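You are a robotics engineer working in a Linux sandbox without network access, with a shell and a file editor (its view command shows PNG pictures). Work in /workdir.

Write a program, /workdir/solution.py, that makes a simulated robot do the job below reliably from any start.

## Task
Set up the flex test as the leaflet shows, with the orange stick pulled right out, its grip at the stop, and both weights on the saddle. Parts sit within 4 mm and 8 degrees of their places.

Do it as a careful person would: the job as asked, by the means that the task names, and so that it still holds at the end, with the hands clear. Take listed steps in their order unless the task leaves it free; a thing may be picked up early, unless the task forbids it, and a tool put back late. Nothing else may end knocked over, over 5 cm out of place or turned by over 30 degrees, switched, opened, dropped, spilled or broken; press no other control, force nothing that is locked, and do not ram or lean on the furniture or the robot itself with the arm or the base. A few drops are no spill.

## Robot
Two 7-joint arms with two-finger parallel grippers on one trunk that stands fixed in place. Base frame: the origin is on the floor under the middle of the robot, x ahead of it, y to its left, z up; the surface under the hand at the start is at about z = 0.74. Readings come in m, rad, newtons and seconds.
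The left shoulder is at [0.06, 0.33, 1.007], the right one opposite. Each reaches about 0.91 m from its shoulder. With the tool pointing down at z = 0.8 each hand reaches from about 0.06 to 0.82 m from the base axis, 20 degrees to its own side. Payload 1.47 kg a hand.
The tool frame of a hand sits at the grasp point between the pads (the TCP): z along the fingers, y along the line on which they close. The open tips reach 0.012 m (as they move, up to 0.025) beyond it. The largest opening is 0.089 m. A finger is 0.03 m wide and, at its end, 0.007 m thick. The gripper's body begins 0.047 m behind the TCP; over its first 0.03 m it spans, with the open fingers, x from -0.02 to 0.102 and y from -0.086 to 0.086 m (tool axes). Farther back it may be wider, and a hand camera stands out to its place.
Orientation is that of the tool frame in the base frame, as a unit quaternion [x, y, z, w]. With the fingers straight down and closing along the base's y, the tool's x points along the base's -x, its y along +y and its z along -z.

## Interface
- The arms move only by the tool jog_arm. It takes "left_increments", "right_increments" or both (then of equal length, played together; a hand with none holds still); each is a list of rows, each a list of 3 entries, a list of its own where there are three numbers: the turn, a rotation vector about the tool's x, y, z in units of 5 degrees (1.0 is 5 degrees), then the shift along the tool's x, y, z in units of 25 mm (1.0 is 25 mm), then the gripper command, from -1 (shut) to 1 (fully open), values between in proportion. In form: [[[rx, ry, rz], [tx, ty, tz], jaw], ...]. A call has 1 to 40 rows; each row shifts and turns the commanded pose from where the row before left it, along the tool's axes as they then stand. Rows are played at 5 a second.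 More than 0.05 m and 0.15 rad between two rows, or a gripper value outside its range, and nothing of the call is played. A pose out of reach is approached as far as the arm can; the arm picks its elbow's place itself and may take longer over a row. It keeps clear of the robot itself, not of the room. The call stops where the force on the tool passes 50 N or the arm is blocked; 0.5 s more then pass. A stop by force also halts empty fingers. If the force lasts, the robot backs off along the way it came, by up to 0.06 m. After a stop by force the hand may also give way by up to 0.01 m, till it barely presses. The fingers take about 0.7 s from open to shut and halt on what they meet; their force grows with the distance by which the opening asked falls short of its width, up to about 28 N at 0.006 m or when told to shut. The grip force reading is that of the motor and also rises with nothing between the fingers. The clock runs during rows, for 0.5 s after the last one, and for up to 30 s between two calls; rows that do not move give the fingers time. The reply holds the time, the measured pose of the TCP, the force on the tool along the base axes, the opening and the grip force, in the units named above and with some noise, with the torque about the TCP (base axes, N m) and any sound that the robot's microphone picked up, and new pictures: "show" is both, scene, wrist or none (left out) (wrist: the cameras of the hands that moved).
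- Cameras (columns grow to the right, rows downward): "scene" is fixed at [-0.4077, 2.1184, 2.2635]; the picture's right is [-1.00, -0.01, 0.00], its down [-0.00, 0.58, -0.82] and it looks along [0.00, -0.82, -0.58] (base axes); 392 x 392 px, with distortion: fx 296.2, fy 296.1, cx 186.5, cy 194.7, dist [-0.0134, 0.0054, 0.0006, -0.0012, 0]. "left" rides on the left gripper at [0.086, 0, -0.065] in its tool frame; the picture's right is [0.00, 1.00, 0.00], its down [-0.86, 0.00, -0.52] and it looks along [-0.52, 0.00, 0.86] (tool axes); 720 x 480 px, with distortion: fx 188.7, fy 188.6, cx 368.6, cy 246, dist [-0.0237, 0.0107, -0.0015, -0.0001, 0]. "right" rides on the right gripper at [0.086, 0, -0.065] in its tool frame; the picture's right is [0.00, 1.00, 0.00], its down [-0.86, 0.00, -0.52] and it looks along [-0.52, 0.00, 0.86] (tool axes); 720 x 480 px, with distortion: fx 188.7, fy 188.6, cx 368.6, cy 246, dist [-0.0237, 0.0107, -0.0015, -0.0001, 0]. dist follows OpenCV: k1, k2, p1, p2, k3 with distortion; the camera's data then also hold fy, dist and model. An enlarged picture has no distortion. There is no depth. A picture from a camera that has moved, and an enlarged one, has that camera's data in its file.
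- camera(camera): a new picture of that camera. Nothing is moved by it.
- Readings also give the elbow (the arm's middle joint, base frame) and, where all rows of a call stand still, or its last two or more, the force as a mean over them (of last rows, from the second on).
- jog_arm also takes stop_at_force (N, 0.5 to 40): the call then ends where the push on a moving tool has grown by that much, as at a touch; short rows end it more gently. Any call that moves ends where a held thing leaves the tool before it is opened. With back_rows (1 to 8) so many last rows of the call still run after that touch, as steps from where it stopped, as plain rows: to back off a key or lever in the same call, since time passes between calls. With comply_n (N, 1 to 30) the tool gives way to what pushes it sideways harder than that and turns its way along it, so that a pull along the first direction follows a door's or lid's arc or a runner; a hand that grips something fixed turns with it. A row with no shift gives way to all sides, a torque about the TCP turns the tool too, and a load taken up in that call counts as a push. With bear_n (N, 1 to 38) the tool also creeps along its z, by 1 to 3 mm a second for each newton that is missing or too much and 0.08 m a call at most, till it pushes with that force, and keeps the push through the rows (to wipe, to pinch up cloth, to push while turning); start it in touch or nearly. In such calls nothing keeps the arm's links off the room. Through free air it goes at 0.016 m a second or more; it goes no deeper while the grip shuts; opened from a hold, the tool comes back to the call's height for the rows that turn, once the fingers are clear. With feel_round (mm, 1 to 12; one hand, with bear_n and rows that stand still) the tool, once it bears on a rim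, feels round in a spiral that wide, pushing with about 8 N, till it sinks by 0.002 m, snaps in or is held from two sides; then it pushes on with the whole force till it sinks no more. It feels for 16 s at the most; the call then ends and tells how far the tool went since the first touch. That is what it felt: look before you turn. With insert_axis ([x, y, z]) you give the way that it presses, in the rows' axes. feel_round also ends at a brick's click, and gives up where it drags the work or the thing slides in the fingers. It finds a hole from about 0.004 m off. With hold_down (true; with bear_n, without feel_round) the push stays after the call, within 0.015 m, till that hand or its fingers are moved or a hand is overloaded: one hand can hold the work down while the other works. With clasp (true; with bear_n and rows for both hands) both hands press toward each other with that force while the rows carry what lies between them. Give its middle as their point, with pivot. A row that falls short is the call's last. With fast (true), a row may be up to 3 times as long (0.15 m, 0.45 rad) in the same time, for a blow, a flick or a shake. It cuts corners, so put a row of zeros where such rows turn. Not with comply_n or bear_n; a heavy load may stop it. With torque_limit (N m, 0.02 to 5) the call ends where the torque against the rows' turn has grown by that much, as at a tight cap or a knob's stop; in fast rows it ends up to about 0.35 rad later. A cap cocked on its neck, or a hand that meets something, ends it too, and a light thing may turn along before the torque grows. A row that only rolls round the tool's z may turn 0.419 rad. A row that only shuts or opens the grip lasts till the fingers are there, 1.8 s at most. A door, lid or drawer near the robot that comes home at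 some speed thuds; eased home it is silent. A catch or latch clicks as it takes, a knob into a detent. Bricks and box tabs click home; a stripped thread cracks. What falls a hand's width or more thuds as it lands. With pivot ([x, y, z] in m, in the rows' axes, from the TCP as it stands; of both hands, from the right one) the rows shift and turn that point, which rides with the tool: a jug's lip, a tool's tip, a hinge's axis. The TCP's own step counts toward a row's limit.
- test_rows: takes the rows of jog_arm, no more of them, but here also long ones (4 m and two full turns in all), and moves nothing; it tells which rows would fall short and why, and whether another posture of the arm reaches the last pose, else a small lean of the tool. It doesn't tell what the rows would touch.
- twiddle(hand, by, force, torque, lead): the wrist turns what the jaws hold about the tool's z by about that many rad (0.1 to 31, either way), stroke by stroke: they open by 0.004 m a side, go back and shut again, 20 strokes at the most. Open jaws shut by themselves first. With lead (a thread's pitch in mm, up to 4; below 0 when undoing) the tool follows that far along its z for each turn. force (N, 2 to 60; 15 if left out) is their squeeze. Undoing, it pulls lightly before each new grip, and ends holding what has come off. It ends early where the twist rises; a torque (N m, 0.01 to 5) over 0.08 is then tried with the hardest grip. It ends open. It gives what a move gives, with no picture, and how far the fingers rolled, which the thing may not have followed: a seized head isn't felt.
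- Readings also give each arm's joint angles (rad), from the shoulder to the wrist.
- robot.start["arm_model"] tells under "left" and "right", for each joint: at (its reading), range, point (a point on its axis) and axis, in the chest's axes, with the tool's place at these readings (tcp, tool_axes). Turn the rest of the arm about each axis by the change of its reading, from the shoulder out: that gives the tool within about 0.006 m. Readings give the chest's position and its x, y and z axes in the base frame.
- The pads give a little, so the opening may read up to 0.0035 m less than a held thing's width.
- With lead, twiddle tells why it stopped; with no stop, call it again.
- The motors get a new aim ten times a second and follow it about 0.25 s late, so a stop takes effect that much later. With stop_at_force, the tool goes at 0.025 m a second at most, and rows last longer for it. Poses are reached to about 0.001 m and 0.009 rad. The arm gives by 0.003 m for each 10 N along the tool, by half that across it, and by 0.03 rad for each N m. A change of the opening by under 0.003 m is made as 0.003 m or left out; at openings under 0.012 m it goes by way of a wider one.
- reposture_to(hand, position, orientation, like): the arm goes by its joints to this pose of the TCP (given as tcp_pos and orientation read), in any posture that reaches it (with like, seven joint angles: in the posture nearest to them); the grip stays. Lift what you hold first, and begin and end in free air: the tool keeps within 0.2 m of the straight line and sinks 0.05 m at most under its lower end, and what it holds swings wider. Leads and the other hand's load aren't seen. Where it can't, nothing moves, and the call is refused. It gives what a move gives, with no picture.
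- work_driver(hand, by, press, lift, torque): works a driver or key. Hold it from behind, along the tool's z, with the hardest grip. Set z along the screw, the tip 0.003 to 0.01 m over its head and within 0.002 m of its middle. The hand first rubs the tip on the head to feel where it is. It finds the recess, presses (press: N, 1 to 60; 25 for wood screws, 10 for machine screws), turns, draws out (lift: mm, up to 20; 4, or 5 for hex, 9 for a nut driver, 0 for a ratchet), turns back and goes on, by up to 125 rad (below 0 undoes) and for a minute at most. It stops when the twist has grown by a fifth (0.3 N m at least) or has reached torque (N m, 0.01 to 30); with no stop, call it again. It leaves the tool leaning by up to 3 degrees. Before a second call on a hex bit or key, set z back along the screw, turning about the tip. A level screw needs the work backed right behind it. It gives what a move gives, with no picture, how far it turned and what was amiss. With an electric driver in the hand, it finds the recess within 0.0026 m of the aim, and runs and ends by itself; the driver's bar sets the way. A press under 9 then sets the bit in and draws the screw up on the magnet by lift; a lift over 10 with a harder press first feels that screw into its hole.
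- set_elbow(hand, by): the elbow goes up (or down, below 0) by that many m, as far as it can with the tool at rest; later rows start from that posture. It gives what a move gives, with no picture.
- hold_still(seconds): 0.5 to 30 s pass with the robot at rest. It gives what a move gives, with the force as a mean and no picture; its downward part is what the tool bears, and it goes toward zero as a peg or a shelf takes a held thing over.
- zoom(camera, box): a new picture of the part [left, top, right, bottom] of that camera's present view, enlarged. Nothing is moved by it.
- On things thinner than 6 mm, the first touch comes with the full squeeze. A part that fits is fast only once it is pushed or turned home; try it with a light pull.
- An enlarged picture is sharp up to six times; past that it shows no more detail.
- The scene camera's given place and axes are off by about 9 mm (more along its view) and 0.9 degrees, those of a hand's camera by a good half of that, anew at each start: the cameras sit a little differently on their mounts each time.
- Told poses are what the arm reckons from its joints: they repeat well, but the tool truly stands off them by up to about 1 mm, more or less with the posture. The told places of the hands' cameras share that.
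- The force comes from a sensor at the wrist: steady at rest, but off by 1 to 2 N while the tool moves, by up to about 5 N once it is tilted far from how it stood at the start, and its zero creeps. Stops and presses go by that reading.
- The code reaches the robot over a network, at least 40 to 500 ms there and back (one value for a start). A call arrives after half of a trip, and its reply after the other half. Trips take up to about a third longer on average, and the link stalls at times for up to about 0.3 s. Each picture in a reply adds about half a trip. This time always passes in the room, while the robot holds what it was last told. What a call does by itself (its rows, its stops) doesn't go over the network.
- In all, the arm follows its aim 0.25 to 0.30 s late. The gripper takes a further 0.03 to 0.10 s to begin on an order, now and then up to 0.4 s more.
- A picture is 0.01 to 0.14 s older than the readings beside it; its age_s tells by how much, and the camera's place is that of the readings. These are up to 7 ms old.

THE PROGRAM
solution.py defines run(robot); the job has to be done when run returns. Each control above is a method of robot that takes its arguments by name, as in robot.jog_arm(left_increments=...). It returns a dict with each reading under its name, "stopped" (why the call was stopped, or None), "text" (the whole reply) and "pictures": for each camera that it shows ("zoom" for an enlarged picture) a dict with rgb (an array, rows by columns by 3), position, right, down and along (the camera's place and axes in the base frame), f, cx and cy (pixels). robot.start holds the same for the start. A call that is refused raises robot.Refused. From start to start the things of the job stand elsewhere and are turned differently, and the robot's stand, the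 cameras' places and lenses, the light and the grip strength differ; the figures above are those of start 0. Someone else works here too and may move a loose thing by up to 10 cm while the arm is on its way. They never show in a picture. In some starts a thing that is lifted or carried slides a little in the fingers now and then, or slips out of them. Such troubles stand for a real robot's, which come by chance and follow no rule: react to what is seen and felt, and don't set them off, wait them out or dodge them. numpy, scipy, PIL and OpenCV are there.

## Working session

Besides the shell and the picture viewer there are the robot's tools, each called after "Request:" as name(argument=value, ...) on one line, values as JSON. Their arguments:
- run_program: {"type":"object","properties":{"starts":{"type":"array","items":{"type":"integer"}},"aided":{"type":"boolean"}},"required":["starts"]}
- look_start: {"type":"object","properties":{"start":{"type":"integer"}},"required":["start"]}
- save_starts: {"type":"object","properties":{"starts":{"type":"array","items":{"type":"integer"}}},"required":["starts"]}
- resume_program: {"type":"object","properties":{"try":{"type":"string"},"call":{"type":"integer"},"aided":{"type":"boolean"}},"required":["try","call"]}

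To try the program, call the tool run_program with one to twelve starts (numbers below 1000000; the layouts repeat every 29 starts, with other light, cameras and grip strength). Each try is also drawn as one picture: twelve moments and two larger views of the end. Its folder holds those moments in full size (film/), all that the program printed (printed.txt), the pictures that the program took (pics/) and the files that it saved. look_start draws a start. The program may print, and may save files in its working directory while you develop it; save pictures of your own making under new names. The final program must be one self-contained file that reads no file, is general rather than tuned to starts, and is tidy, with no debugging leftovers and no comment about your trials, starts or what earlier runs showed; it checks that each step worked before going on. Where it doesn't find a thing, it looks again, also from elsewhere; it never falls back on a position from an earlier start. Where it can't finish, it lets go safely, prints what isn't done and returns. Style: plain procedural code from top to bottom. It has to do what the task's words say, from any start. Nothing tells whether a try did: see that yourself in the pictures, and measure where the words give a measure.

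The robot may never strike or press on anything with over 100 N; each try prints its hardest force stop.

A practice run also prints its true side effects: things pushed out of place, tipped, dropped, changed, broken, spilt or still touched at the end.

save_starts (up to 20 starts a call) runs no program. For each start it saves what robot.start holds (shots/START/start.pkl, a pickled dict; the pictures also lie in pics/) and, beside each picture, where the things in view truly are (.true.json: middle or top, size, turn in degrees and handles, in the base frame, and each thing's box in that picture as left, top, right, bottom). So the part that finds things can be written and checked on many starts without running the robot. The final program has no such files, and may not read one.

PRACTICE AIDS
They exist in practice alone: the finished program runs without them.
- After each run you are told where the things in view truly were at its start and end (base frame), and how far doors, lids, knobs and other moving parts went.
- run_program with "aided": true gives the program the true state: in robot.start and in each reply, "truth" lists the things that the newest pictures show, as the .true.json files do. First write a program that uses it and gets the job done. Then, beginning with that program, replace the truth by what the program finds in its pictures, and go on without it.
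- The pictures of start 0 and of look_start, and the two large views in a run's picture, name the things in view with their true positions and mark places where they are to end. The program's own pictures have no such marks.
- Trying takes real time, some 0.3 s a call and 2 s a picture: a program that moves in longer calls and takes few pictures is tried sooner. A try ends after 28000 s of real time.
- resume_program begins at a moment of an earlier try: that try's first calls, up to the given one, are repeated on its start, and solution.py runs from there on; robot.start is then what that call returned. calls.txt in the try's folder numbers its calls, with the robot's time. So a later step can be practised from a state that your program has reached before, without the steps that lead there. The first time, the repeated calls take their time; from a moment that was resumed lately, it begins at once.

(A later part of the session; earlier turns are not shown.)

```bash
cd /workdir; cat > tr.py <<'E'
import json,pickle,glob
import numpy as np
for s in range(29):
    d=pickle.load(open(f'shots/{s}/start.pkl','rb'))
    th={}
    for c in ['scene','left','right']:
        for t in json.load(open(f'shots/{s}/pics/000_{c}.true.json'))['things']:
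            th[(t['name'],tuple(t['centre']))]=t
    print('--',s,d['left_tcp_pos'],d['right_tcp_pos'],d['chest position'],d['chest axes'][0], d['left_orientation'])
    for k,t in th.items(): print('   ',t['name'],t['centre'],t['size'],t['yaw'],t['tilt'],t['foot_top_z'],{k:v for k,v in t.items() if k not in('name','centre','size','yaw','tilt','foot_top_z','box')})
E
python3 tr.py
```

```text
-- 0 [0.3884, 0.0526, 1.0836] [0.3276, -0.2145, 1.1383] [0.0, -0.0, 1.007] [1.0, 0.0004, 0.0] [-0.001, 1.0, 0.0, 0.0]
    flex test bed [0.566, 0.121, 0.797] [0.5, 0.1, 0.114] -98.0 0 [0.74, 0.854] {}
    orange test stick [0.628, 0.491, 0.775] [0.217, 0.024, 0.024] 6.0 0 [0.763, 0.787] {}
    grip rest [0.578, -0.206, 0.77] [0.026, 0.066, 0.042] 23.0 0 [0.749, 0.791] {}
    tip rest [0.571, -0.275, 0.771] [0.026, 0.054, 0.044] -92.0 0 [0.749, 0.793] {}
    load saddle [0.68, -0.213, 0.777] [0.044, 0.084, 0.056] 20.0 0 [0.749, 0.805] {}
    disc weight [0.496, -0.181, 0.757] [0.044, 0.044, 0.016] 180.0 0 [0.749, 0.765] {}
    disc weight [0.376, -0.328, 0.748] [0.044, 0.044, 0.016] 118.0 0 [0.74, 0.756] {}
-- 1 [0.417, 0.2008, 1.0401] [0.3661, -0.1397, 1.1278] [-0.0001, -0.0, 1.007] [1.0, 0.0, 0.0] [0.0, 1.0, 0.0, 0.0]
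    flex test bed [0.591, 0.271, 0.797] [0.5, 0.1, 0.114] -87.0 0 [0.74, 0.854] {}
    orange test stick [0.603, 0.633, 0.775] [0.217, 0.024, 0.024] 9.0 0 [0.763, 0.787] {}
    grip rest [0.605, -0.053, 0.77] [0.026, 0.066, 0.042] -91.0 0 [0.749, 0.791] {}
    tip rest [0.58, -0.117, 0.771] [0.026, 0.054, 0.044] -9.0 0 [0.749, 0.793] {}
    load saddle [0.711, -0.108, 0.777] [0.044, 0.084, 0.056] -91.0 0 [0.749, 0.805] {}
    disc weight [0.482, 0.045, 0.748] [0.044, 0.044, 0.016] 127.0 0 [0.74, 0.756] {}
    disc weight [0.546, -0.231, 0.748] [0.044, 0.044, 0.016] 87.0 0 [0.74, 0.756] {}
    flex test leaflet [0.796, 0.258, 0.873] [0.42, 0.193, 0.265] -92.0 0 [0.74, 1.005] {}
-- 2 [0.3504, 0.1751, 1.1238] [0.3482, -0.1797, 1.1133] [0.0, 0.0001, 1.0066] [1.0, 0.0, 0.0] [0.0, 1.0, 0.0, 0.0]
    flex test bed [0.591, 0.218, 0.797] [0.5, 0.1, 0.114] -90.0 0 [0.74, 0.854] {}
    orange test stick [0.612, 0.558, 0.775] [0.217, 0.024, 0.024] -1.0 0 [0.763, 0.787] {}
    grip rest [0.581, -0.104, 0.77] [0.026, 0.066, 0.042] -178.0 0 [0.749, 0.791] {}
    tip rest [0.634, -0.169, 0.771] [0.026, 0.054, 0.044] 24.0 0 [0.749, 0.793] {}
    load saddle [0.739, -0.113, 0.777] [0.044, 0.084, 0.056] -70.0 0 [0.749, 0.805] {}
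    disc weight [0.405, -0.018, 0.748] [0.044, 0.044, 0.016] 139.0 0 [0.74, 0.756] {}
    disc weight [0.406, -0.176, 0.748] [0.044, 0.044, 0.016] -153.0 0 [0.74, 0.756] {}
-- 3 [0.4248, 0.1833, 1.0833] [0.3756, -0.1104, 1.1304] [0.0002, -0.0, 1.0072] [1.0, 0.0004, 0.0] [0.0, 1.0, 0.001, 0.0]
    flex test bed [0.607, 0.208, 0.797] [0.5, 0.1, 0.114] -89.0 0 [0.74, 0.854] {}
    orange test stick [0.62, 0.552, 0.775] [0.217, 0.024, 0.024] 2.0 0 [0.763, 0.787] {}
    grip rest [0.6, -0.1, 0.77] [0.026, 0.066, 0.042] -90.0 0 [0.749, 0.791] {}
    tip rest [0.604, -0.151, 0.771] [0.026, 0.054, 0.044] 83.0 0 [0.749, 0.793] {}
    load saddle [0.731, -0.047, 0.775] [0.044, 0.084, 0.056] 145.0 9 [0.74, 0.81] {}
    disc weight [0.38, 0.03, 0.748] [0.044, 0.044, 0.016] -42.0 0 [0.74, 0.756] {}
    disc weight [0.478, -0.178, 0.757] [0.044, 0.044, 0.016] -169.0 0 [0.749, 0.765] {}
-- 4 [0.4237, 0.1864, 1.0395] [0.3484, -0.6078, 1.1172] [0.0001, -0.0, 1.0069] [1.0, 0.0, 0.0] [0.0, 1.0, 0.0, 0.0]
    flex test bed [0.594, 0.211, 0.797] [0.5, 0.1, 0.114] -91.0 0 [0.74, 0.854] {}
    orange test stick [0.583, 0.566, 0.775] [0.217, 0.024, 0.024] 6.0 0 [0.763, 0.787] {}
    grip rest [0.617, -0.14, 0.77] [0.026, 0.066, 0.042] -87.0 0 [0.749, 0.791] {}
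    tip rest [0.6, -0.18, 0.771] [0.026, 0.054, 0.044] -90.0 0 [0.749, 0.793] {}
    load saddle [0.742, -0.133, 0.777] [0.044, 0.084, 0.056] -175.0 0 [0.749, 0.805] {}
    disc weight [0.454, 0.083, 0.748] [0.044, 0.044, 0.016] 99.0 0 [0.74, 0.756] {}
    disc weight [0.487, -0.209, 0.757] [0.044, 0.044, 0.016] -163.0 0 [0.749, 0.765] {}
    flex test leaflet [0.81, 0.17, 0.873] [0.42, 0.193, 0.265] -92.0 0 [0.74, 1.005] {}
-- 5 [0.3586, 0.1567, 1.1342] [0.4204, -0.1942, 1.0716] [0.0001, 0.0001, 1.007] [1.0, 0.0004, 0.0] [0.0, 1.0, 0.0, 0.0]
    flex test bed [0.564, 0.216, 0.797] [0.5, 0.1, 0.114] -85.0 0 [0.74, 0.854] {}
    orange test stick [0.597, 0.596, 0.775] [0.217, 0.024, 0.024] -1.0 0 [0.763, 0.787] {}
    grip rest [0.637, -0.103, 0.77] [0.026, 0.066, 0.042] 115.0 0 [0.749, 0.791] {}
    tip rest [0.651, -0.185, 0.771] [0.026, 0.054, 0.044] 108.0 0 [0.749, 0.793] {}
    load saddle [0.75, -0.138, 0.777] [0.044, 0.084, 0.056] -97.0 0 [0.749, 0.805] {}
    disc weight [0.508, -0.115, 0.757] [0.044, 0.044, 0.016] -146.0 0 [0.749, 0.765] {}
    disc weight [0.531, -0.275, 0.748] [0.044, 0.044, 0.016] -26.0 0 [0.74, 0.756] {}
    weight board [0.609, -0.144, 0.744] [0.16, 0.3, 0.009] -90.0 0 [0.74, 0.749] {}
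-- 6 [0.3572, 0.1598, 1.1276] [0.3652, -0.1415, 1.096] [0.0, -0.0001, 1.0069] [1.0, 0.0004, 0.0] [0.0, 1.0, 0.002, 0.0]
    flex test bed [0.574, 0.229, 0.797] [0.5, 0.1, 0.114] -96.0 0 [0.74, 0.854] {}
    orange test stick [0.617, 0.595, 0.775] [0.217, 0.024, 0.024] 2.0 0 [0.763, 0.787] {}
    grip rest [0.585, -0.093, 0.77] [0.026, 0.066, 0.042] -93.0 0 [0.749, 0.791] {}
    tip rest [0.569, -0.147, 0.771] [0.026, 0.054, 0.044] 151.0 0 [0.749, 0.793] {}
    load saddle [0.711, -0.182, 0.777] [0.044, 0.084, 0.056] -81.0 0 [0.749, 0.805] {}
    disc weight [0.51, -0.069, 0.757] [0.044, 0.044, 0.016] 89.0 0 [0.749, 0.765] {}
    disc weight [0.367, -0.217, 0.748] [0.044, 0.044, 0.016] 97.0 0 [0.74, 0.756] {}
    weight board [0.598, -0.134, 0.744] [0.16, 0.3, 0.009] -93.0 0 [0.74, 0.749] {}
-- 7 [0.4374, 0.152, 1.0611] [0.3709, -0.1255, 1.1003] [0.0, -0.0001, 1.007] [1.0, 0.0004, 0.0] [-0.002, 1.0, 0.0, 0.0]
    flex test bed [0.588, 0.233, 0.797] [0.5, 0.1, 0.114] -90.0 0 [0.74, 0.854] {}
    orange test stick [0.601, 0.593, 0.775] [0.217, 0.024, 0.024] 3.0 0 [0.763, 0.787] {}
    grip rest [0.57, -0.092, 0.77] [0.026, 0.066, 0.042] 42.0 0 [0.749, 0.791] {}
    tip rest [0.582, -0.171, 0.771] [0.026, 0.054, 0.044] -143.0 0 [0.749, 0.793] {}
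    load saddle [0.708, -0.066, 0.777] [0.044, 0.084, 0.056] 73.0 0 [0.749, 0.805] {}
    disc weight [0.451, -0.046, 0.755] [0.044, 0.044, 0.016] 47.0 20 [0.74, 0.77] {}
    disc weight [0.572, -0.262, 0.748] [0.044, 0.044, 0.016] -22.0 0 [0.74, 0.756] {}
    weight board [0.608, -0.125, 0.744] [0.16, 0.3, 0.009] -88.0 0 [0.74, 0.749] {}
    flex test leaflet [0.805, 0.213, 0.873] [0.42, 0.193, 0.265] -87.0 0 [0.74, 1.005] {}
-- 8 [0.3593, 0.1558, 1.1088] [0.3674, -0.135, 1.1179] [-0.0, -0.0, 1.007] [1.0, 0.0, 0.0] [0.0, 1.0, 0.001, -0.001]
    flex test bed [0.545, 0.209, 0.797] [0.5, 0.1, 0.114] -87.0 0 [0.74, 0.854] {}
    orange test stick [0.599, 0.555, 0.775] [0.217, 0.024, 0.024] 3.0 0 [0.763, 0.787] {}
    grip rest [0.639, -0.103, 0.77] [0.026, 0.066, 0.042] 111.0 0 [0.749, 0.791] {}
    tip rest [0.6, -0.18, 0.771] [0.026, 0.054, 0.044] -90.0 0 [0.749, 0.793] {}
    load saddle [0.734, -0.069, 0.777] [0.044, 0.084, 0.056] 135.0 0 [0.749, 0.805] {}
    disc weight [0.417, 0.025, 0.748] [0.044, 0.044, 0.016] 107.0 0 [0.74, 0.756] {}
    disc weight [0.471, -0.168, 0.757] [0.044, 0.044, 0.016] 41.0 0 [0.749, 0.765] {}
    weight board [0.615, -0.14, 0.744] [0.16, 0.3, 0.009] -90.0 0 [0.74, 0.749] {}
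-- 9 [0.3788, 0.0983, 1.1078] [0.4262, -0.1801, 1.0434] [0.0, -0.0001, 1.0068] [1.0, 0.0004, 0.0] [0.0, 1.0, 0.0, 0.0]
    flex test bed [0.57, 0.169, 0.797] [0.5, 0.1, 0.114] -87.0 0 [0.74, 0.854] {}
    orange test stick [0.59, 0.529, 0.775] [0.217, 0.024, 0.024] -6.0 0 [0.763, 0.787] {}
    grip rest [0.594, -0.159, 0.77] [0.026, 0.066, 0.042] -89.0 0 [0.749, 0.791] {}
    tip rest [0.594, -0.239, 0.771] [0.026, 0.054, 0.044] -89.0 0 [0.749, 0.793] {}
    load saddle [0.71, -0.132, 0.777] [0.044, 0.084, 0.056] -119.0 0 [0.749, 0.805] {}
    disc weight [0.516, -0.158, 0.757] [0.044, 0.044, 0.016] 84.0 0 [0.749, 0.765] {}
    disc weight [0.681, -0.236, 0.757] [0.044, 0.044, 0.016] -157.0 0 [0.749, 0.765] {}
    weight board [0.609, -0.199, 0.744] [0.16, 0.3, 0.009] -89.0 0 [0.74, 0.749] {}
-- 10 [0.417, 0.201, 1.0509] [0.3494, -0.1768, 1.102] [-0.0, 0.0002, 1.0069] [1.0, 0.0, 0.0] [0.0, 1.0, 0.0, 0.001]
    flex test bed [0.545, 0.225, 0.797] [0.5, 0.1, 0.114] -101.0 0 [0.74, 0.854] {}
    orange test stick [0.608, 0.586, 0.775] [0.217, 0.024, 0.024] 6.0 0 [0.763, 0.787] {}
    grip rest [0.62, -0.093, 0.77] [0.026, 0.066, 0.042] -92.0 0 [0.749, 0.791] {}
    tip rest [0.617, -0.173, 0.771] [0.026, 0.054, 0.044] -92.0 0 [0.749, 0.793] {}
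    load saddle [0.735, -0.175, 0.777] [0.044, 0.084, 0.056] 52.0 0 [0.749, 0.805] {}
    disc weight [0.524, -0.131, 0.757] [0.044, 0.044, 0.016] -51.0 0 [0.749, 0.765] {}
    disc weight [0.567, -0.24, 0.748] [0.044, 0.044, 0.016] 15.0 0 [0.74, 0.756] {}
    flex test leaflet [0.787, 0.256, 0.873] [0.42, 0.193, 0.265] -82.0 0 [0.74, 1.005] {}
-- 11 [0.4411, 0.1417, 1.0606] [0.3496, -0.6058, 1.0782] [0.0001, -0.0, 1.0068] [1.0, 0.0004, 0.0] [0.0, 1.0, 0.0, 0.001]
    flex test bed [0.579, 0.219, 0.797] [0.5, 0.1, 0.114] -96.0 0 [0.74, 0.854] {}
    orange test stick [0.582, 0.59, 0.775] [0.217, 0.024, 0.024] 2.0 0 [0.763, 0.787] {}
    grip rest [0.602, -0.112, 0.77] [0.026, 0.066, 0.042] -93.0 0 [0.749, 0.791] {}
    tip rest [0.58, -0.186, 0.771] [0.026, 0.054, 0.044] 111.0 0 [0.749, 0.793] {}
    load saddle [0.702, -0.123, 0.777] [0.044, 0.084, 0.056] 36.0 0 [0.749, 0.805] {}
    disc weight [0.512, -0.107, 0.757] [0.044, 0.044, 0.016] -93.0 0 [0.749, 0.765] {}
    disc weight [0.496, -0.241, 0.753] [0.044, 0.044, 0.016] 65.0 16 [0.738, 0.769] {}
    flex test leaflet [0.817, 0.224, 0.873] [0.42, 0.193, 0.265] -88.0 0 [0.74, 1.005] {}
-- 12 [0.374, 0.1157, 1.1362] [0.4121, -0.2108, 1.0609] [-0.0001, -0.0, 1.007] [1.0, 0.0004, 0.0] [0.0, 1.0, 0.0, 0.0]
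    flex test bed [0.561, 0.228, 0.797] [0.5, 0.1, 0.114] -87.0 0 [0.74, 0.854] {}
    orange test stick [0.612, 0.571, 0.775] [0.217, 0.024, 0.024] 1.0 0 [0.763, 0.787] {}
    grip rest [0.612, -0.107, 0.77] [0.026, 0.066, 0.042] 106.0 0 [0.749, 0.791] {}
    tip rest [0.588, -0.174, 0.771] [0.026, 0.054, 0.044] -89.0 0 [0.749, 0.793] {}
    load saddle [0.726, -0.138, 0.777] [0.044, 0.084, 0.056] 63.0 0 [0.749, 0.805] {}
    disc weight [0.477, -0.104, 0.757] [0.044, 0.044, 0.016] -6.0 0 [0.749, 0.765] {}
    disc weight [0.643, -0.306, 0.748] [0.044, 0.044, 0.016] 50.0 0 [0.74, 0.756] {}
    weight board [0.603, -0.134, 0.744] [0.16, 0.3, 0.009] -89.0 0 [0.74, 0.749] {}
-- 13 [0.4211, 0.192, 1.0404] [0.3773, -0.1046, 1.0716] [-0.0, 0.0, 1.0068] [1.0, 0.0004, 0.0] [-0.001, 1.0, 0.001, -0.001]
    flex test bed [0.6, 0.232, 0.797] [0.5, 0.1, 0.114] -90.0 0 [0.74, 0.854] {}
    orange test stick [0.594, 0.593, 0.775] [0.217, 0.024, 0.024] -5.0 0 [0.763, 0.787] {}
    grip rest [0.592, -0.113, 0.77] [0.026, 0.066, 0.042] -91.0 0 [0.749, 0.791] {}
    tip rest [0.596, -0.177, 0.771] [0.026, 0.054, 0.044] -11.0 0 [0.749, 0.793] {}
    load saddle [0.726, -0.068, 0.776] [0.044, 0.084, 0.056] 114.0 14 [0.74, 0.812] {}
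    disc weight [0.374, 0.068, 0.748] [0.044, 0.044, 0.016] 157.0 0 [0.74, 0.756] {}
    disc weight [0.497, -0.147, 0.757] [0.044, 0.044, 0.016] 98.0 0 [0.749, 0.765] {}
    weight board [0.606, -0.153, 0.744] [0.16, 0.3, 0.009] -91.0 0 [0.74, 0.749] {}
    flex test leaflet [0.804, 0.209, 0.873] [0.42, 0.193, 0.265] -90.0 0 [0.74, 1.005] {}
-- 14 [0.38, 0.0937, 1.0923] [0.3815, -0.262, 1.0792] [-0.0001, -0.0002, 1.007] [1.0, 0.0004, 0.0] [0.0, 1.0, 0.0, 0.0]
    flex test bed [0.623, 0.17, 0.797] [0.5, 0.1, 0.114] -89.0 0 [0.74, 0.854] {}
    orange test stick [0.684, 0.55, 0.775] [0.217, 0.024, 0.024] -13.0 0 [0.763, 0.787] {}
    grip rest [0.682, -0.155, 0.77] [0.026, 0.066, 0.042] -94.0 0 [0.749, 0.791] {}
    tip rest [0.676, -0.234, 0.771] [0.026, 0.054, 0.044] -94.0 0 [0.749, 0.793] {}
    load saddle [0.757, -0.184, 0.777] [0.044, 0.084, 0.056] 8.0 0 [0.749, 0.805] {}
    disc weight [0.565, -0.177, 0.757] [0.044, 0.044, 0.016] -124.0 0 [0.749, 0.765] {}
    disc weight [0.589, -0.348, 0.748] [0.044, 0.044, 0.016] -146.0 0 [0.74, 0.756] {}
-- 15 [0.355, 0.165, 1.1211] [0.3575, -0.1599, 1.1365] [-0.0001, -0.0, 1.0069] [1.0, 0.0, 0.0] [0.0, 1.0, 0.0, 0.0]
    flex test bed [0.54, 0.227, 0.797] [0.5, 0.1, 0.114] -81.0 0 [0.74, 0.854] {}
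    orange test stick [0.598, 0.575, 0.775] [0.217, 0.024, 0.024] 3.0 0 [0.763, 0.787] {}
    grip rest [0.6, -0.1, 0.77] [0.026, 0.066, 0.042] -90.0 0 [0.749, 0.791] {}
    tip rest [0.604, -0.159, 0.771] [0.026, 0.054, 0.044] 137.0 0 [0.749, 0.793] {}
    load saddle [0.756, -0.086, 0.777] [0.044, 0.084, 0.056] -68.0 0 [0.749, 0.805] {}
    disc weight [0.73, -0.225, 0.756] [0.044, 0.044, 0.016] -156.0 24 [0.737, 0.775] {}
    disc weight [0.513, -0.278, 0.748] [0.044, 0.044, 0.016] 173.0 0 [0.74, 0.756] {}
-- 16 [0.344, 0.1864, 1.1159] [0.4236, -0.1866, 1.0768] [-0.0001, -0.0001, 1.0071] [1.0, 0.0004, 0.0] [0.0, 1.0, 0.001, 0.0]
    flex test bed [0.608, 0.23, 0.797] [0.5, 0.1, 0.114] -88.0 0 [0.74, 0.854] {}
    orange test stick [0.59, 0.585, 0.775] [0.217, 0.024, 0.024] 4.0 0 [0.763, 0.787] {}
    grip rest [0.599, -0.115, 0.77] [0.026, 0.066, 0.042] -86.0 0 [0.749, 0.791] {}
    tip rest [0.643, -0.181, 0.771] [0.026, 0.054, 0.044] -21.0 0 [0.749, 0.793] {}
    load saddle [0.762, -0.153, 0.777] [0.044, 0.084, 0.056] 1.0 0 [0.749, 0.805] {}
    disc weight [0.359, 0.078, 0.748] [0.044, 0.044, 0.016] -117.0 0 [0.74, 0.756] {}
    disc weight [0.491, -0.205, 0.757] [0.044, 0.044, 0.016] 56.0 0 [0.749, 0.765] {}
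    weight board [0.617, -0.154, 0.744] [0.16, 0.3, 0.009] -86.0 0 [0.74, 0.749] {}
-- 17 [0.4266, 0.1801, 1.053] [0.42, -0.195, 1.0439] [-0.0, -0.0, 1.0068] [1.0, 0.0004, 0.0] [-0.001, 1.0, 0.0, 0.0]
    flex test bed [0.541, 0.206, 0.797] [0.5, 0.1, 0.114] -69.0 0 [0.74, 0.854] {}
    orange test stick [0.625, 0.576, 0.775] [0.217, 0.024, 0.024] 15.0 0 [0.763, 0.787] {}
    grip rest [0.586, -0.12, 0.77] [0.026, 0.066, 0.042] 120.0 0 [0.749, 0.791] {}
    tip rest [0.6, -0.18, 0.771] [0.026, 0.054, 0.044] -90.0 0 [0.749, 0.793] {}
    load saddle [0.748, -0.155, 0.777] [0.044, 0.084, 0.056] 5.0 0 [0.749, 0.805] {}
    disc weight [0.677, -0.132, 0.757] [0.044, 0.044, 0.016] 153.0 0 [0.749, 0.765] {}
    disc weight [0.652, -0.265, 0.748] [0.044, 0.044, 0.016] 55.0 0 [0.74, 0.756] {}
    weight board [0.615, -0.14, 0.744] [0.16, 0.3, 0.009] -90.0 0 [0.74, 0.749] {}
-- 18 [0.4168, 0.2012, 1.067] [0.4225, -0.1894, 1.0469] [0.0, 0.0, 1.0069] [1.0, 0.0004, 0.0] [-0.001, 1.0, 0.0, 0.0]
    flex test bed [0.552, 0.23, 0.797] [0.5, 0.1, 0.114] -90.0 0 [0.74, 0.854] {}
    orange test stick [0.621, 0.586, 0.775] [0.217, 0.024, 0.024] 1.0 0 [0.763, 0.787] {}
    grip rest [0.614, -0.126, 0.77] [0.026, 0.066, 0.042] -97.0 0 [0.749, 0.791] {}
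    tip rest [0.609, -0.189, 0.771] [0.026, 0.054, 0.044] -84.0 0 [0.749, 0.793] {}
    load saddle [0.733, -0.074, 0.777] [0.044, 0.084, 0.056] 24.0 0 [0.749, 0.805] {}
    disc weight [0.405, 0.009, 0.748] [0.044, 0.044, 0.016] -85.0 0 [0.74, 0.756] {}
    disc weight [0.351, -0.229, 0.748] [0.044, 0.044, 0.016] 103.0 0 [0.74, 0.756] {}
    weight board [0.62, -0.147, 0.744] [0.16, 0.3, 0.009] -84.0 0 [0.74, 0.749] {}
    flex test leaflet [0.781, 0.238, 0.873] [0.42, 0.193, 0.265] -81.0 0 [0.74, 1.005] {}
-- 19 [0.3573, 0.1621, 1.0893] [0.4458, -0.122, 1.0576] [0.0, -0.0, 1.0071] [1.0, 0.0, 0.0] [-0.001, 1.0, -0.001, 0.001]
    flex test bed [0.593, 0.222, 0.797] [0.5, 0.1, 0.114] -91.0 0 [0.74, 0.854] {}
    orange test stick [0.606, 0.595, 0.775] [0.217, 0.024, 0.024] -7.0 0 [0.763, 0.787] {}
    grip rest [0.638, -0.1, 0.77] [0.026, 0.066, 0.042] 179.0 0 [0.749, 0.791] {}
    tip rest [0.573, -0.188, 0.771] [0.026, 0.054, 0.044] 157.0 0 [0.749, 0.793] {}
    load saddle [0.742, -0.074, 0.777] [0.044, 0.084, 0.056] 25.0 0 [0.749, 0.805] {}
    disc weight [0.436, 0.084, 0.748] [0.044, 0.044, 0.016] 54.0 0 [0.74, 0.756] {}
    disc weight [0.473, -0.174, 0.757] [0.044, 0.044, 0.016] 10.0 0 [0.749, 0.765] {}
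    weight board [0.62, -0.14, 0.744] [0.16, 0.3, 0.009] -90.0 0 [0.74, 0.749] {}
-- 20 [0.3557, 0.164, 1.1392] [0.3605, -0.1532, 1.0899] [0.0, 0.0, 1.007] [1.0, 0.0004, 0.0] [-0.001, 1.0, 0.0, 0.0]
    flex test bed [0.565, 0.212, 0.797] [0.5, 0.1, 0.114] -91.0 0 [0.74, 0.854] {}
    orange test stick [0.628, 0.578, 0.775] [0.217, 0.024, 0.024] 12.0 0 [0.763, 0.787] {}
    grip rest [0.596, -0.124, 0.77] [0.026, 0.066, 0.042] 82.0 0 [0.749, 0.791] {}
    tip rest [0.6, -0.18, 0.771] [0.026, 0.054, 0.044] -90.0 0 [0.749, 0.793] {}
    load saddle [0.702, -0.077, 0.777] [0.044, 0.084, 0.056] -53.0 0 [0.749, 0.805] {}
    disc weight [0.446, 0.01, 0.748] [0.044, 0.044, 0.016] 55.0 0 [0.74, 0.756] {}
    disc weight [0.311, -0.087, 0.748] [0.044, 0.044, 0.016] 16.0 0 [0.74, 0.756] {}
    weight board [0.615, -0.14, 0.744] [0.16, 0.3, 0.009] -90.0 0 [0.74, 0.749] {}
-- 21 [0.368, 0.1342, 1.0909] [0.4274, -0.178, 1.0415] [0.0001, 0.0002, 1.007] [1.0, 0.0004, 0.0] [0.0, 1.0, 0.0, 0.0]
    flex test bed [0.597, 0.168, 0.797] [0.5, 0.1, 0.114] 90.0 0 [0.74, 0.854] {}
    orange test stick [0.594, 0.54, 0.775] [0.217, 0.024, 0.024] 9.0 0 [0.763, 0.787] {}
    grip rest [0.566, -0.149, 0.77] [0.026, 0.066, 0.042] -92.0 0 [0.749, 0.791] {}
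    tip rest [0.626, -0.225, 0.771] [0.026, 0.054, 0.044] -167.0 0 [0.749, 0.793] {}
    load saddle [0.712, -0.19, 0.777] [0.044, 0.084, 0.056] -179.0 0 [0.749, 0.805] {}
    disc weight [0.489, -0.131, 0.757] [0.044, 0.044, 0.016] -127.0 0 [0.749, 0.765] {}
    disc weight [0.432, -0.235, 0.757] [0.044, 0.044, 0.016] 39.0 0 [0.749, 0.765] {}
    weight board [0.579, -0.19, 0.744] [0.16, 0.3, 0.009] -92.0 0 [0.74, 0.749] {}
-- 22 [0.4205, 0.1935, 1.0861] [0.3695, -0.1304, 1.1291] [0.0001, -0.0001, 1.007] [1.0, 0.0004, 0.0] [0.0, 1.0, 0.0, 0.0]
    flex test bed [0.542, 0.218, 0.797] [0.5, 0.1, 0.114] -79.0 0 [0.74, 0.854] {}
    orange test stick [0.588, 0.593, 0.775] [0.217, 0.024, 0.024] -3.0 0 [0.763, 0.787] {}
    grip rest [0.618, -0.096, 0.77] [0.026, 0.066, 0.042] 54.0 0 [0.749, 0.791] {}
    tip rest [0.607, -0.189, 0.771] [0.026, 0.054, 0.044] 12.0 0 [0.749, 0.793] {}
    load saddle [0.711, -0.191, 0.777] [0.044, 0.084, 0.056] -32.0 0 [0.749, 0.805] {}
    disc weight [0.478, -0.142, 0.757] [0.044, 0.044, 0.016] 53.0 0 [0.749, 0.765] {}
    disc weight [0.491, -0.215, 0.757] [0.044, 0.044, 0.016] 9.0 0 [0.749, 0.765] {}
    flex test leaflet [0.771, 0.27, 0.873] [0.42, 0.193, 0.265] -87.0 0 [0.74, 1.005] {}
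-- 23 [0.4341, 0.1608, 1.0573] [0.3368, -0.6195, 1.1299] [0.0, -0.0001, 1.0067] [1.0, 0.0, 0.0] [0.0, 1.0, 0.0, 0.0]
    flex test bed [0.647, 0.166, 0.797] [0.5, 0.1, 0.114] -89.0 0 [0.74, 0.854] {}
    orange test stick [0.685, 0.538, 0.775] [0.217, 0.024, 0.024] -9.0 0 [0.763, 0.787] {}
    grip rest [0.65, -0.15, 0.77] [0.026, 0.066, 0.042] -90.0 0 [0.749, 0.791] {}
    tip rest [0.701, -0.234, 0.771] [0.026, 0.054, 0.044] -105.0 0 [0.749, 0.793] {}
    load saddle [0.75, -0.139, 0.777] [0.044, 0.084, 0.056] 2.0 0 [0.749, 0.805] {}
    disc weight [0.535, 0.006, 0.748] [0.044, 0.044, 0.016] 142.0 0 [0.74, 0.756] {}
    disc weight [0.441, -0.233, 0.748] [0.044, 0.044, 0.016] 113.0 0 [0.74, 0.756] {}
-- 24 [0.3413, 0.1926, 1.1327] [0.4203, -0.1945, 1.0811] [-0.0, -0.0002, 1.0072] [1.0, 0.0004, 0.0] [-0.001, 1.0, 0.0, 0.0]
    flex test bed [0.64, 0.281, 0.797] [0.5, 0.1, 0.114] -92.0 0 [0.74, 0.854] {}
    orange test stick [0.684, 0.627, 0.775] [0.217, 0.024, 0.024] 2.0 0 [0.763, 0.787] {}
    grip rest [0.65, -0.05, 0.77] [0.026, 0.066, 0.042] -90.0 0 [0.749, 0.791] {}
    tip rest [0.63, -0.114, 0.771] [0.026, 0.054, 0.044] -108.0 0 [0.749, 0.793] {}
    load saddle [0.742, -0.159, 0.777] [0.044, 0.084, 0.056] -20.0 0 [0.749, 0.805] {}
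    disc weight [0.567, -0.016, 0.757] [0.044, 0.044, 0.016] 96.0 0 [0.749, 0.765] {}
    disc weight [0.496, -0.237, 0.748] [0.044, 0.044, 0.016] -11.0 0 [0.74, 0.756] {}
    weight board [0.665, -0.09, 0.744] [0.16, 0.3, 0.009] -90.0 0 [0.74, 0.749] {}
-- 25 [0.343, 0.1888, 1.1331] [0.3766, -0.1076, 1.1236] [0.0001, -0.0001, 1.0069] [1.0, 0.0, 0.0] [0.0, 1.0, 0.0, 0.0]
    flex test bed [0.572, 0.216, 0.797] [0.5, 0.1, 0.114] -91.0 0 [0.74, 0.854] {}
    orange test stick [0.6, 0.574, 0.775] [0.217, 0.024, 0.024] 0.0 0 [0.763, 0.787] {}
    grip rest [0.575, -0.103, 0.77] [0.026, 0.066, 0.042] -88.0 0 [0.749, 0.791] {}
    tip rest [0.577, -0.183, 0.771] [0.026, 0.054, 0.044] -88.0 0 [0.749, 0.793] {}
    load saddle [0.717, -0.082, 0.777] [0.044, 0.084, 0.056] 22.0 0 [0.749, 0.805] {}
    disc weight [0.441, 0.086, 0.748] [0.044, 0.044, 0.016] 43.0 0 [0.74, 0.756] {}
    disc weight [0.466, -0.187, 0.757] [0.044, 0.044, 0.016] 83.0 0 [0.749, 0.765] {}
    weight board [0.591, -0.142, 0.744] [0.16, 0.3, 0.009] -88.0 0 [0.74, 0.749] {}
-- 26 [0.376, 0.1079, 1.0826] [0.3478, -0.1814, 1.1179] [0.0, -0.0001, 1.0069] [1.0, 0.0, 0.0] [0.001, 1.0, 0.001, 0.0]
    flex test bed [0.554, 0.223, 0.797] [0.5, 0.1, 0.114] -86.0 0 [0.74, 0.854] {}
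    orange test stick [0.613, 0.593, 0.775] [0.217, 0.024, 0.024] 1.0 0 [0.763, 0.787] {}
    grip rest [0.614, -0.093, 0.77] [0.026, 0.066, 0.042] -91.0 0 [0.749, 0.791] {}
    tip rest [0.602, -0.143, 0.771] [0.026, 0.054, 0.044] 108.0 0 [0.749, 0.793] {}
    load saddle [0.712, -0.231, 0.775] [0.044, 0.084, 0.056] 45.0 9 [0.74, 0.81] {}
    disc weight [0.567, -0.267, 0.748] [0.044, 0.044, 0.016] -83.0 0 [0.74, 0.756] {}
    disc weight [0.388, -0.196, 0.748] [0.044, 0.044, 0.016] 20.0 0 [0.74, 0.756] {}
-- 27 [0.3809, 0.0942, 1.0923] [0.3936, -0.2432, 1.1054] [-0.0, -0.0001, 1.007] [1.0, 0.0004, 0.0] [-0.003, 1.0, -0.001, 0.0]
    flex test bed [0.599, 0.169, 0.797] [0.5, 0.1, 0.114] 82.0 0 [0.74, 0.854] {}
    orange test stick [0.661, 0.521, 0.775] [0.217, 0.024, 0.024] -3.0 0 [0.763, 0.787] {}
    grip rest [0.636, -0.157, 0.77] [0.026, 0.066, 0.042] -89.0 0 [0.749, 0.791] {}
    tip rest [0.638, -0.237, 0.771] [0.026, 0.054, 0.044] -89.0 0 [0.749, 0.793] {}
    load saddle [0.731, -0.163, 0.777] [0.044, 0.084, 0.056] -141.0 0 [0.749, 0.805] {}
    disc weight [0.549, -0.178, 0.757] [0.044, 0.044, 0.016] 10.0 0 [0.749, 0.765] {}
    disc weight [0.43, -0.304, 0.748] [0.044, 0.044, 0.016] -6.0 0 [0.74, 0.756] {}
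    weight board [0.652, -0.196, 0.744] [0.16, 0.3, 0.009] -89.0 0 [0.74, 0.749] {}
-- 28 [0.3857, 0.0692, 1.1284] [0.4318, -0.2799, 1.1216] [0.0001, -0.0001, 1.0069] [1.0, 0.0004, 0.0] [0.0, 1.0, -0.001, 0.0]
    flex test bed [0.655, 0.117, 0.797] [0.5, 0.1, 0.114] -88.0 0 [0.74, 0.854] {}
    orange test stick [0.648, 0.46, 0.775] [0.217, 0.024, 0.024] 2.0 0 [0.763, 0.787] {}
    grip rest [0.633, -0.226, 0.77] [0.026, 0.066, 0.042] -48.0 0 [0.749, 0.791] {}
    tip rest [0.627, -0.283, 0.771] [0.026, 0.054, 0.044] -92.0 0 [0.749, 0.793] {}
    load saddle [0.755, -0.221, 0.777] [0.044, 0.084, 0.056] 153.0 0 [0.749, 0.805] {}
    disc weight [0.532, -0.043, 0.748] [0.044, 0.044, 0.016] -156.0 0 [0.74, 0.756] {}
    disc weight [0.456, -0.328, 0.748] [0.044, 0.044, 0.016] 165.0 0 [0.74, 0.756] {}
    weight board [0.643, -0.243, 0.744] [0.16, 0.3, 0.009] -92.0 0 [0.74, 0.749] {}
```

```bash
cd /workdir; mkdir -p dev; cat > dev/base.py <<'E'
import numpy as np, cv2, pickle, os
from scipy.spatial.transform import Rotation as Rot
S={}
def note(r):
    for k,v in r.items():
        if k!='pictures': S[k]=v
    return r
def pose(h):
    return np.array(S[h+'_tcp_pos']), Rot.from_quat(S[h+'_orientation']).as_matrix()
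DOWN=np.diag([-1.,1,-1])
def rz(d): return Rot.from_euler('z',d,degrees=True).as_matrix()
def ry(d): return Rot.from_euler('y',d,degrees=True).as_matrix()
def rx(d): return Rot.from_euler('x',d,degrees=True).as_matrix()
CMD={}
JAW={'left':1.,'right':1.}
def rows_to(h,p1,R1,step=0.04,jaw=None):
    p0,R0=pose(h)
    if jaw is not None: JAW[h]=jaw
    rv=Rot.from_matrix(R0.T@R1).as_rotvec()
    n=int(max(1,np.ceil(np.linalg.norm(p1-p0)/step),np.ceil(np.linalg.norm(rv)/0.13)))
    rows=[];R=R0
    for i in range(n):
        rows.append([list(np.degrees(rv/n)/5),list(R.T@(p1-p0)/n/0.025),JAW[h]])
        R=R@Rot.from_rotvec(rv/n).as_matrix()
    return rows
def go(robot,h,p1,R1,step=0.04,jaw=None,**kw):
    rows=rows_to(h,np.array(p1,float),R1,step,jaw)
    for i in range(0,len(rows),40):
        r=note(robot.jog_arm(**{h+'_increments':rows[i:i+40]},**kw))
    p,R=pose(h)
    print('go',h,np.round(p1,4),'err',np.round(p-p1,4),round(np.degrees(Rot.from_matrix(R.T@R1).magnitude()),2),r['stopped'],S[h+'_force'],S[h+'_gripper_width'],S['t'])
    return r
def save(name,pic):
    cv2.imwrite(name+'.png',pic['rgb'][:,:,::-1])
    pickle.dump(pic,open(name+'.pkl','wb'))
E
cat > dev/e1.py <<'E'
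def run(robot):
    note(robot.start)
    print(os.getcwd(), os.listdir('.'), os.path.exists('/workdir/dev'))
    go(robot,'left',[0.60,0.17,1.02],ry(-25)@DOWN)
    r=robot.camera(camera='left'); save('a',r['pictures']['left'])
    print(r['text'])
    for i,b in enumerate([[220,120,520,320],[220,120,370,220],[370,120,520,220],[220,220,370,320],[370,220,520,320]]):
        r=robot.zoom(camera='left',box=b); save(f'z{i}',r['pictures']['zoom'])
        print(r['text'],{k:v for k,v in r['pictures']['zoom'].items() if k!='rgb'},r['pictures']['zoom']['rgb'].shape)
E
cat dev/base.py dev/e1.py > solution.py
```

```text
(no output)
```

Request:
run_program(starts=[0], aided=true)

```text
start 0: the program ran to its end; ended at 4 s after 7 calls; force stops 0; side effects: none; picture: runs/003_start0/film.png
truly, at the start (base frame, m): flex test bed middle [0.566, 0.121, 0.797], turned -98.0 degrees; orange test stick middle [0.628, 0.491, 0.775], turned 6.0 degrees; grip rest middle [0.578, -0.206, 0.77], turned 23.0 degrees; tip rest middle [0.571, -0.275, 0.771], turned -92.0 degrees; load saddle middle [0.68, -0.213, 0.777], turned 20.0 degrees; disc weight middle [0.496, -0.181, 0.757], turned 180.0 degrees; disc weight middle [0.376, -0.328, 0.748], turned 118.0 degrees
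truly, at the end (base frame, m): flex test bed middle [0.566, 0.121, 0.797], turned -98.0 degrees; orange test stick middle [0.628, 0.491, 0.775], turned 6.0 degrees; grip rest middle [0.578, -0.206, 0.77], turned 23.0 degrees; tip rest middle [0.571, -0.275, 0.771], turned -92.0 degrees; load saddle middle [0.68, -0.213, 0.777], turned 20.0 degrees; disc weight middle [0.496, -0.181, 0.757], turned 180.0 degrees; disc weight middle [0.376, -0.328, 0.748], turned 118.0 degrees; flex test leaflet middle [0.82, 0.082, 0.873], turned -91.0 degrees; orange test stick middle section middle [0.659, 0.495, 0.775], slid to 0.0 (shut 0.0, open 0.12); orange test stick tip section middle [0.686, 0.497, 0.775], slid to 0.0 (shut 0.0, open 0.12); stick board middle [0.653, 0.494, 0.756], turned -84.0 degrees
truly, parts that move: orange test stick middle section slides from 0 (shut) to 120 (open) mm: 0 at the start, 0 to 0 on the way, 0 at the end; orange test stick tip section slides from 0 (shut) to 120 (open) mm: 0 at the start, 0 to 0 on the way, 0 at the end
/workdir/runs/003_start0 ['.link', 'solution.py', 'printed.txt', 'pics'] True
go left [0.6  0.17 1.02] err [ 0.0002 -0.0003  0.0005] 0.37 None [0.2, -0.3, 1.3] 0.0889 2.1
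taken
2.37 times; it has an f, cx and cy of its own {'position': array([0.4946, 0.1698, 1.0414]), 'right': array([-1.0e-04,  1.0e+00,  3.3e-03]), 'down': array([ 0.5589, -0.0026,  0.8293]), 'along': array([ 0.8293,  0.002 , -0.5589]), 'f': 446.7, 'cx': 356.4, 'cy': 302.4, 'age_s': 0.053} (482, 720, 3)
4.75 times; it has an f, cx and cy of its own {'position': array([0.4945, 0.1698, 1.0414]), 'right': array([-3.0e-04,  1.0e+00,  3.1e-03]), 'down': array([ 0.5589, -0.0024,  0.8293]), 'along': array([ 0.8293,  0.002 , -0.5589]), 'f': 895.7, 'cx': 713.2, 'cy': 604.6, 'age_s': 0.024} (482, 720, 3)
4.75 times; it has an f, cx and cy of its own {'position': array([0.4946, 0.1698, 1.0414]), 'right': array([-2.e-04,  1.e+00,  3.e-03]), 'down': array([ 0.5588, -0.0024,  0.8293]), 'along': array([ 0.8293,  0.002 , -0.5588]), 'f': 895.7, 'cx': -6.8, 'cy': 604.8, 'age_s': 0.029} (482, 720, 3)
4.74 times; it has an f, cx and cy of its own {'position': array([0.4946, 0.1698, 1.0415]), 'right': array([-3.e-04,  1.e+00,  3.e-03]), 'down': array([ 0.5588, -0.0023,  0.8293]), 'along': array([ 0.8293,  0.002 , -0.5588]), 'f': 893.7, 'cx': 713.2, 'cy': 124.8, 'age_s': 0.024} (482, 720, 3)
4.73 times; it has an f, cx and cy of its own {'position': array([0.4946, 0.1698, 1.0415]), 'right': array([-3.e-04,  1.e+00,  3.e-03]), 'down': array([ 0.5588, -0.0023,  0.8293]), 'along': array([ 0.8293,  0.002 , -0.5588]), 'f': 893.2, 'cx': -6.8, 'cy': 124.6, 'age_s': 0.042} (482, 720, 3)
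```

```bash
cd /workdir/runs/003_start0; ls -R . | head -50; cat calls.txt; python3 -c "
import cv2
for n in ['a','z0']:
    cv2.imwrite('r_'+n+'.png',cv2.imread(n+'.png')[::-1,::-1])
"
```

```text
.:
a.pkl
a.png
calls.txt
film
film.png
pics
printed.txt
solution.py
z0.pkl
z0.png
z1.pkl
z1.png
z2.pkl
z2.png
z3.pkl
z3.png
z4.pkl
z4.png

./film:
00_0s.png
01_0s.png
02_0s.png
03_0s.png
04_0s.png
05_0s.png
06_4s.png
07_4s.png
08_4s.png
09_4s.png
10_4s.png
11_4s.png

./pics:
000_left.json
000_left.png
000_right.json
000_right.png
000_scene.json
000_scene.png
002_left.json
002_left.png
003_zoom.json
003_zoom.png
004_zoom.json
004_zoom.png
005_zoom.json
005_zoom.png
006_zoom.json
1 2.1 s jog_arm
2 2.3 s camera
3 2.7 s zoom
4 3.0 s zoom
5 3.4 s zoom
6 3.8 s zoom
7 4.1 s zoom
```

View /workdir/runs/003_start0/r_a.png

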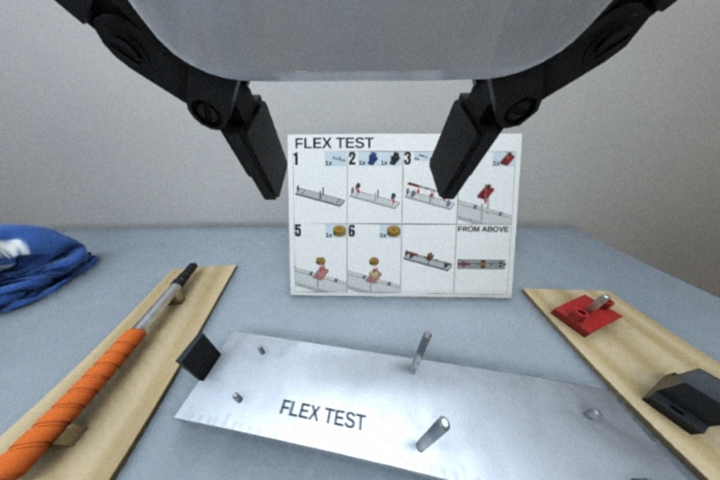

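View /workdir/runs/003_start0/film.png

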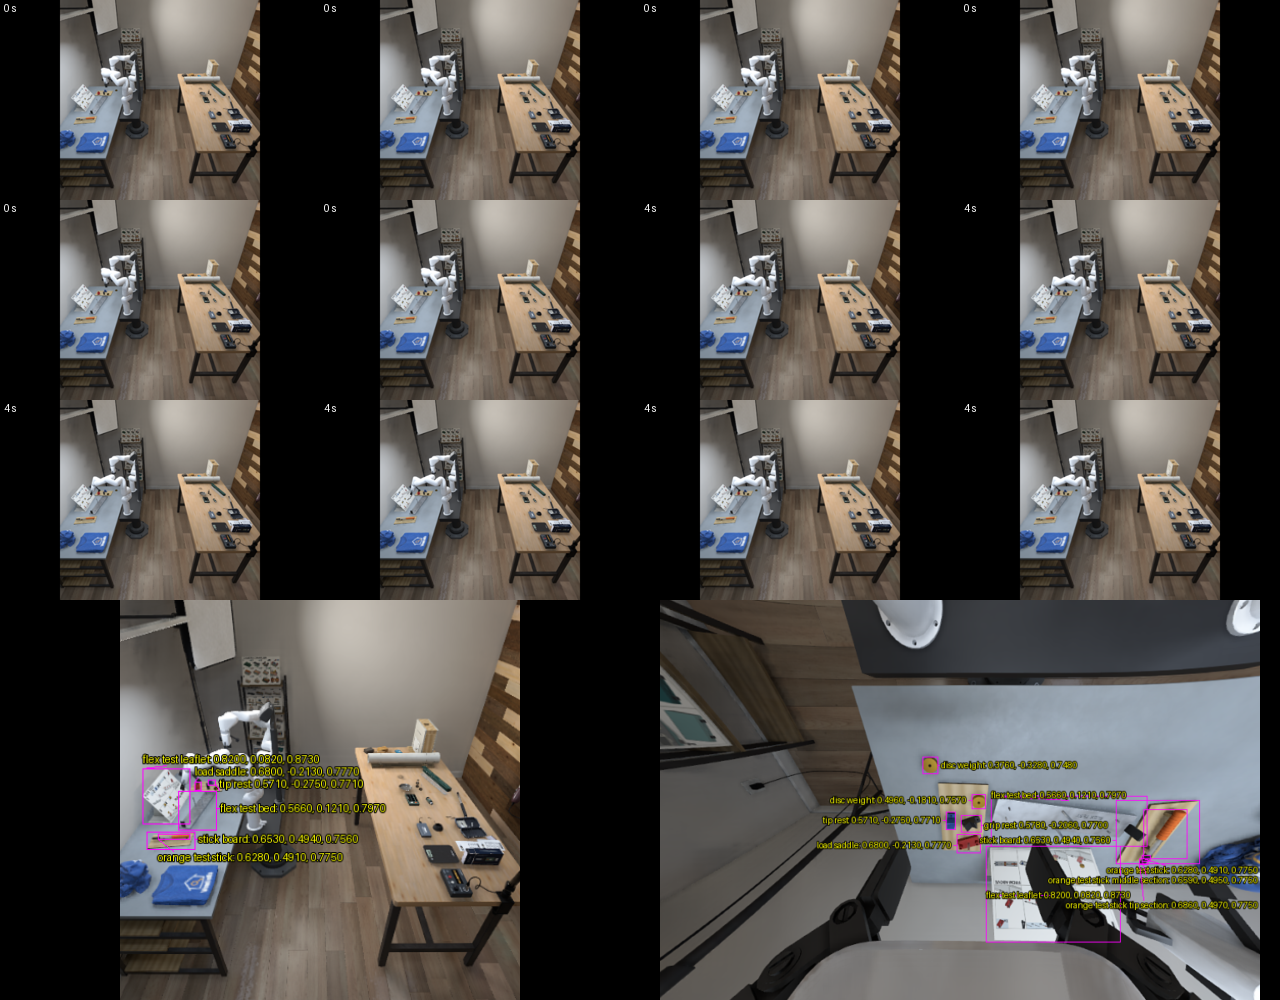

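```bash
cd /workdir; cat >> dev/base.py <<'E'
def proj(pic,P):
    P=np.atleast_2d(P)-pic['position']
    z=P@pic['along']; x=P@pic['right']/z; y=P@pic['down']/z
    if 'dist' in pic:
        k1,k2,p1,p2,k3=pic['dist']; r2=x*x+y*y; g=1+k1*r2+k2*r2*r2+k3*r2**3
        x,y=x*g+2*p1*x*y+p2*(r2+2*x*x), y*g+p1*(r2+2*y*y)+2*p2*x*y
    return np.stack([pic['cx']+pic['f']*x,pic['cy']+pic.get('fy',pic['f'])*y],1)
def zoomat(robot,h,pic,P,name,w=120):
    u,v=proj(pic,P)[0]
    b=[u-w/2,v-w/3,u+w/2,v+w/3]
    b=[int(round(a)) for a in (max(b[0],0),max(b[1],0),min(b[2],720),min(b[3],480))]
    r=robot.zoom(camera=h,box=b); save(name,r['pictures']['zoom']); return r['pictures']['zoom']
E
cat > dev/e1.py <<'E'
def run(robot):
    note(robot.start)
    go(robot,'right',[0.35,-0.4,1.1],DOWN)
    go(robot,'left',[0.74,0.085,1.05],ry(-30)@DOWN)
    r=robot.camera(camera='left'); pic=r['pictures']['left']; save('a',pic)
    for i in range(2):
        for j in range(4):
            s=[0.07,-0.085][i]
            zoomat(robot,'left',pic,np.array([0.82+s*0.57,0.082+(1.5-j)*0.103,0.873+s*0.82]),f'z{i}{j}',w=170)
    print(r.get('truth'))
E
cat dev/base.py dev/e1.py > solution.py
```

```text
(no output)
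```

Request:
run_program(starts=[0], aided=true)

```text
start 0: the program ran to its end; ended at 9 s after 11 calls; force stops 0; side effects: none; picture: runs/004_start0/film.png
truly, at the start (base frame, m): flex test bed middle [0.566, 0.121, 0.797], turned -98.0 degrees; orange test stick middle [0.628, 0.491, 0.775], turned 6.0 degrees; grip rest middle [0.578, -0.206, 0.77], turned 23.0 degrees; tip rest middle [0.571, -0.275, 0.771], turned -92.0 degrees; load saddle middle [0.68, -0.213, 0.777], turned 20.0 degrees; disc weight middle [0.496, -0.181, 0.757], turned 180.0 degrees; disc weight middle [0.376, -0.328, 0.748], turned 118.0 degrees
truly, at the end (base frame, m): flex test bed middle [0.566, 0.121, 0.797], turned -98.0 degrees; orange test stick middle [0.628, 0.491, 0.775], turned 6.0 degrees; grip rest middle [0.578, -0.206, 0.77], turned 23.0 degrees; tip rest middle [0.571, -0.275, 0.771], turned -92.0 degrees; load saddle middle [0.68, -0.213, 0.777], turned 20.0 degrees; disc weight middle [0.496, -0.181, 0.757], turned 180.0 degrees; disc weight middle [0.376, -0.328, 0.748], turned 118.0 degrees; flex test leaflet middle [0.82, 0.082, 0.873], turned -91.0 degrees
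go right [ 0.35 -0.4   1.1 ] err [-0.0008 -0.0006  0.0002] 0.28 None [-0.1, 0.7, 0.2] 0.0889 1.7
go left [0.74  0.085 1.05 ] err [-0.0004 -0.0013  0.0007] 0.34 None [-0.1, -0.5, 1.0] 0.0889 5.0
[{'name': 'flex test bed', 'centre': [0.566, 0.121, 0.797], 'size': [0.5, 0.1, 0.114], 'yaw': -98.0, 'tilt': 0, 'foot_top_z': [0.74, 0.854]}, {'name': 'orange test stick', 'centre': [0.628, 0.491, 0.775], 'size': [0.217, 0.024, 0.024], 'yaw': 6.0, 'tilt': 0, 'foot_top_z': [0.763, 0.787]}, {'name': 'grip rest', 'centre': [0.578, -0.206, 0.77], 'size': [0.026, 0.066, 0.042], 'yaw': 23.0, 'tilt': 0, 'foot_top_z': [0.749, 0.791]}, {'name': 'tip rest', 'centre': [0.571, -0.275, 0.771], 'size': [0.026, 0.054, 0.044], 'yaw': -92.0, 'tilt': 0, 'foot_top_z': [0.749, 0.793]}, {'name': 'load saddle', 'centre': [0.68, -0.213, 0.777], 'size': [0.044, 0.084, 0.056], 'yaw': 20.0, 'tilt': 0, 'foot_top_z': [0.749, 0.805]}, {'name': 'disc weight', 'centre': [0.496, -0.181, 0.757], 'size': [0.044, 0.044, 0.016], 'yaw': 180.0, 'tilt': 0, 'foot_top_z': [0.749, 0.765]}, {'name': 'disc weight', 'centre': [0.376, -0.328, 0.748], 'size': [0.044, 0.044, 0.016], 'yaw': 118.0, 'tilt': 0, 'foot_top_z': [0.74, 0.756]}, {'name': 'flex test leaflet', 'centre': [0.82, 0.082, 0.873], 'size': [0.42, 0.193, 0.265], 'yaw': -91.0, 'tilt': 0, 'foot_top_z': [0.74, 1.005]}]
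```

```bash
cd /workdir; cat > dev/mont.py <<'E'
import sys,cv2,numpy as np
# mont.py out cols rot files...
out,cols,rot=sys.argv[1],int(sys.argv[2]),int(sys.argv[3])
ims=[cv2.imread(f) for f in sys.argv[4:]]
if rot: ims=[i[::-1,::-1] for i in ims]
H=max(i.shape[0] for i in ims);W=max(i.shape[1] for i in ims)
rows=(len(ims)+cols-1)//cols
M=np.zeros((rows*H,cols*W,3),np.uint8)
for k,i in enumerate(ims): M[k//cols*H:k//cols*H+i.shape[0],k%cols*W:k%cols*W+i.shape[1]]=i
cv2.imwrite(out,M)
E
cd runs/004_start0; python3 ../../dev/mont.py /tmp/m0.png 2 1 z00.png z01.png z02.png z03.png;python3 ../../dev/mont.py /tmp/m1.png 2 1 z10.png z11.png z12.png z13.png
```

```text
(no output)
```

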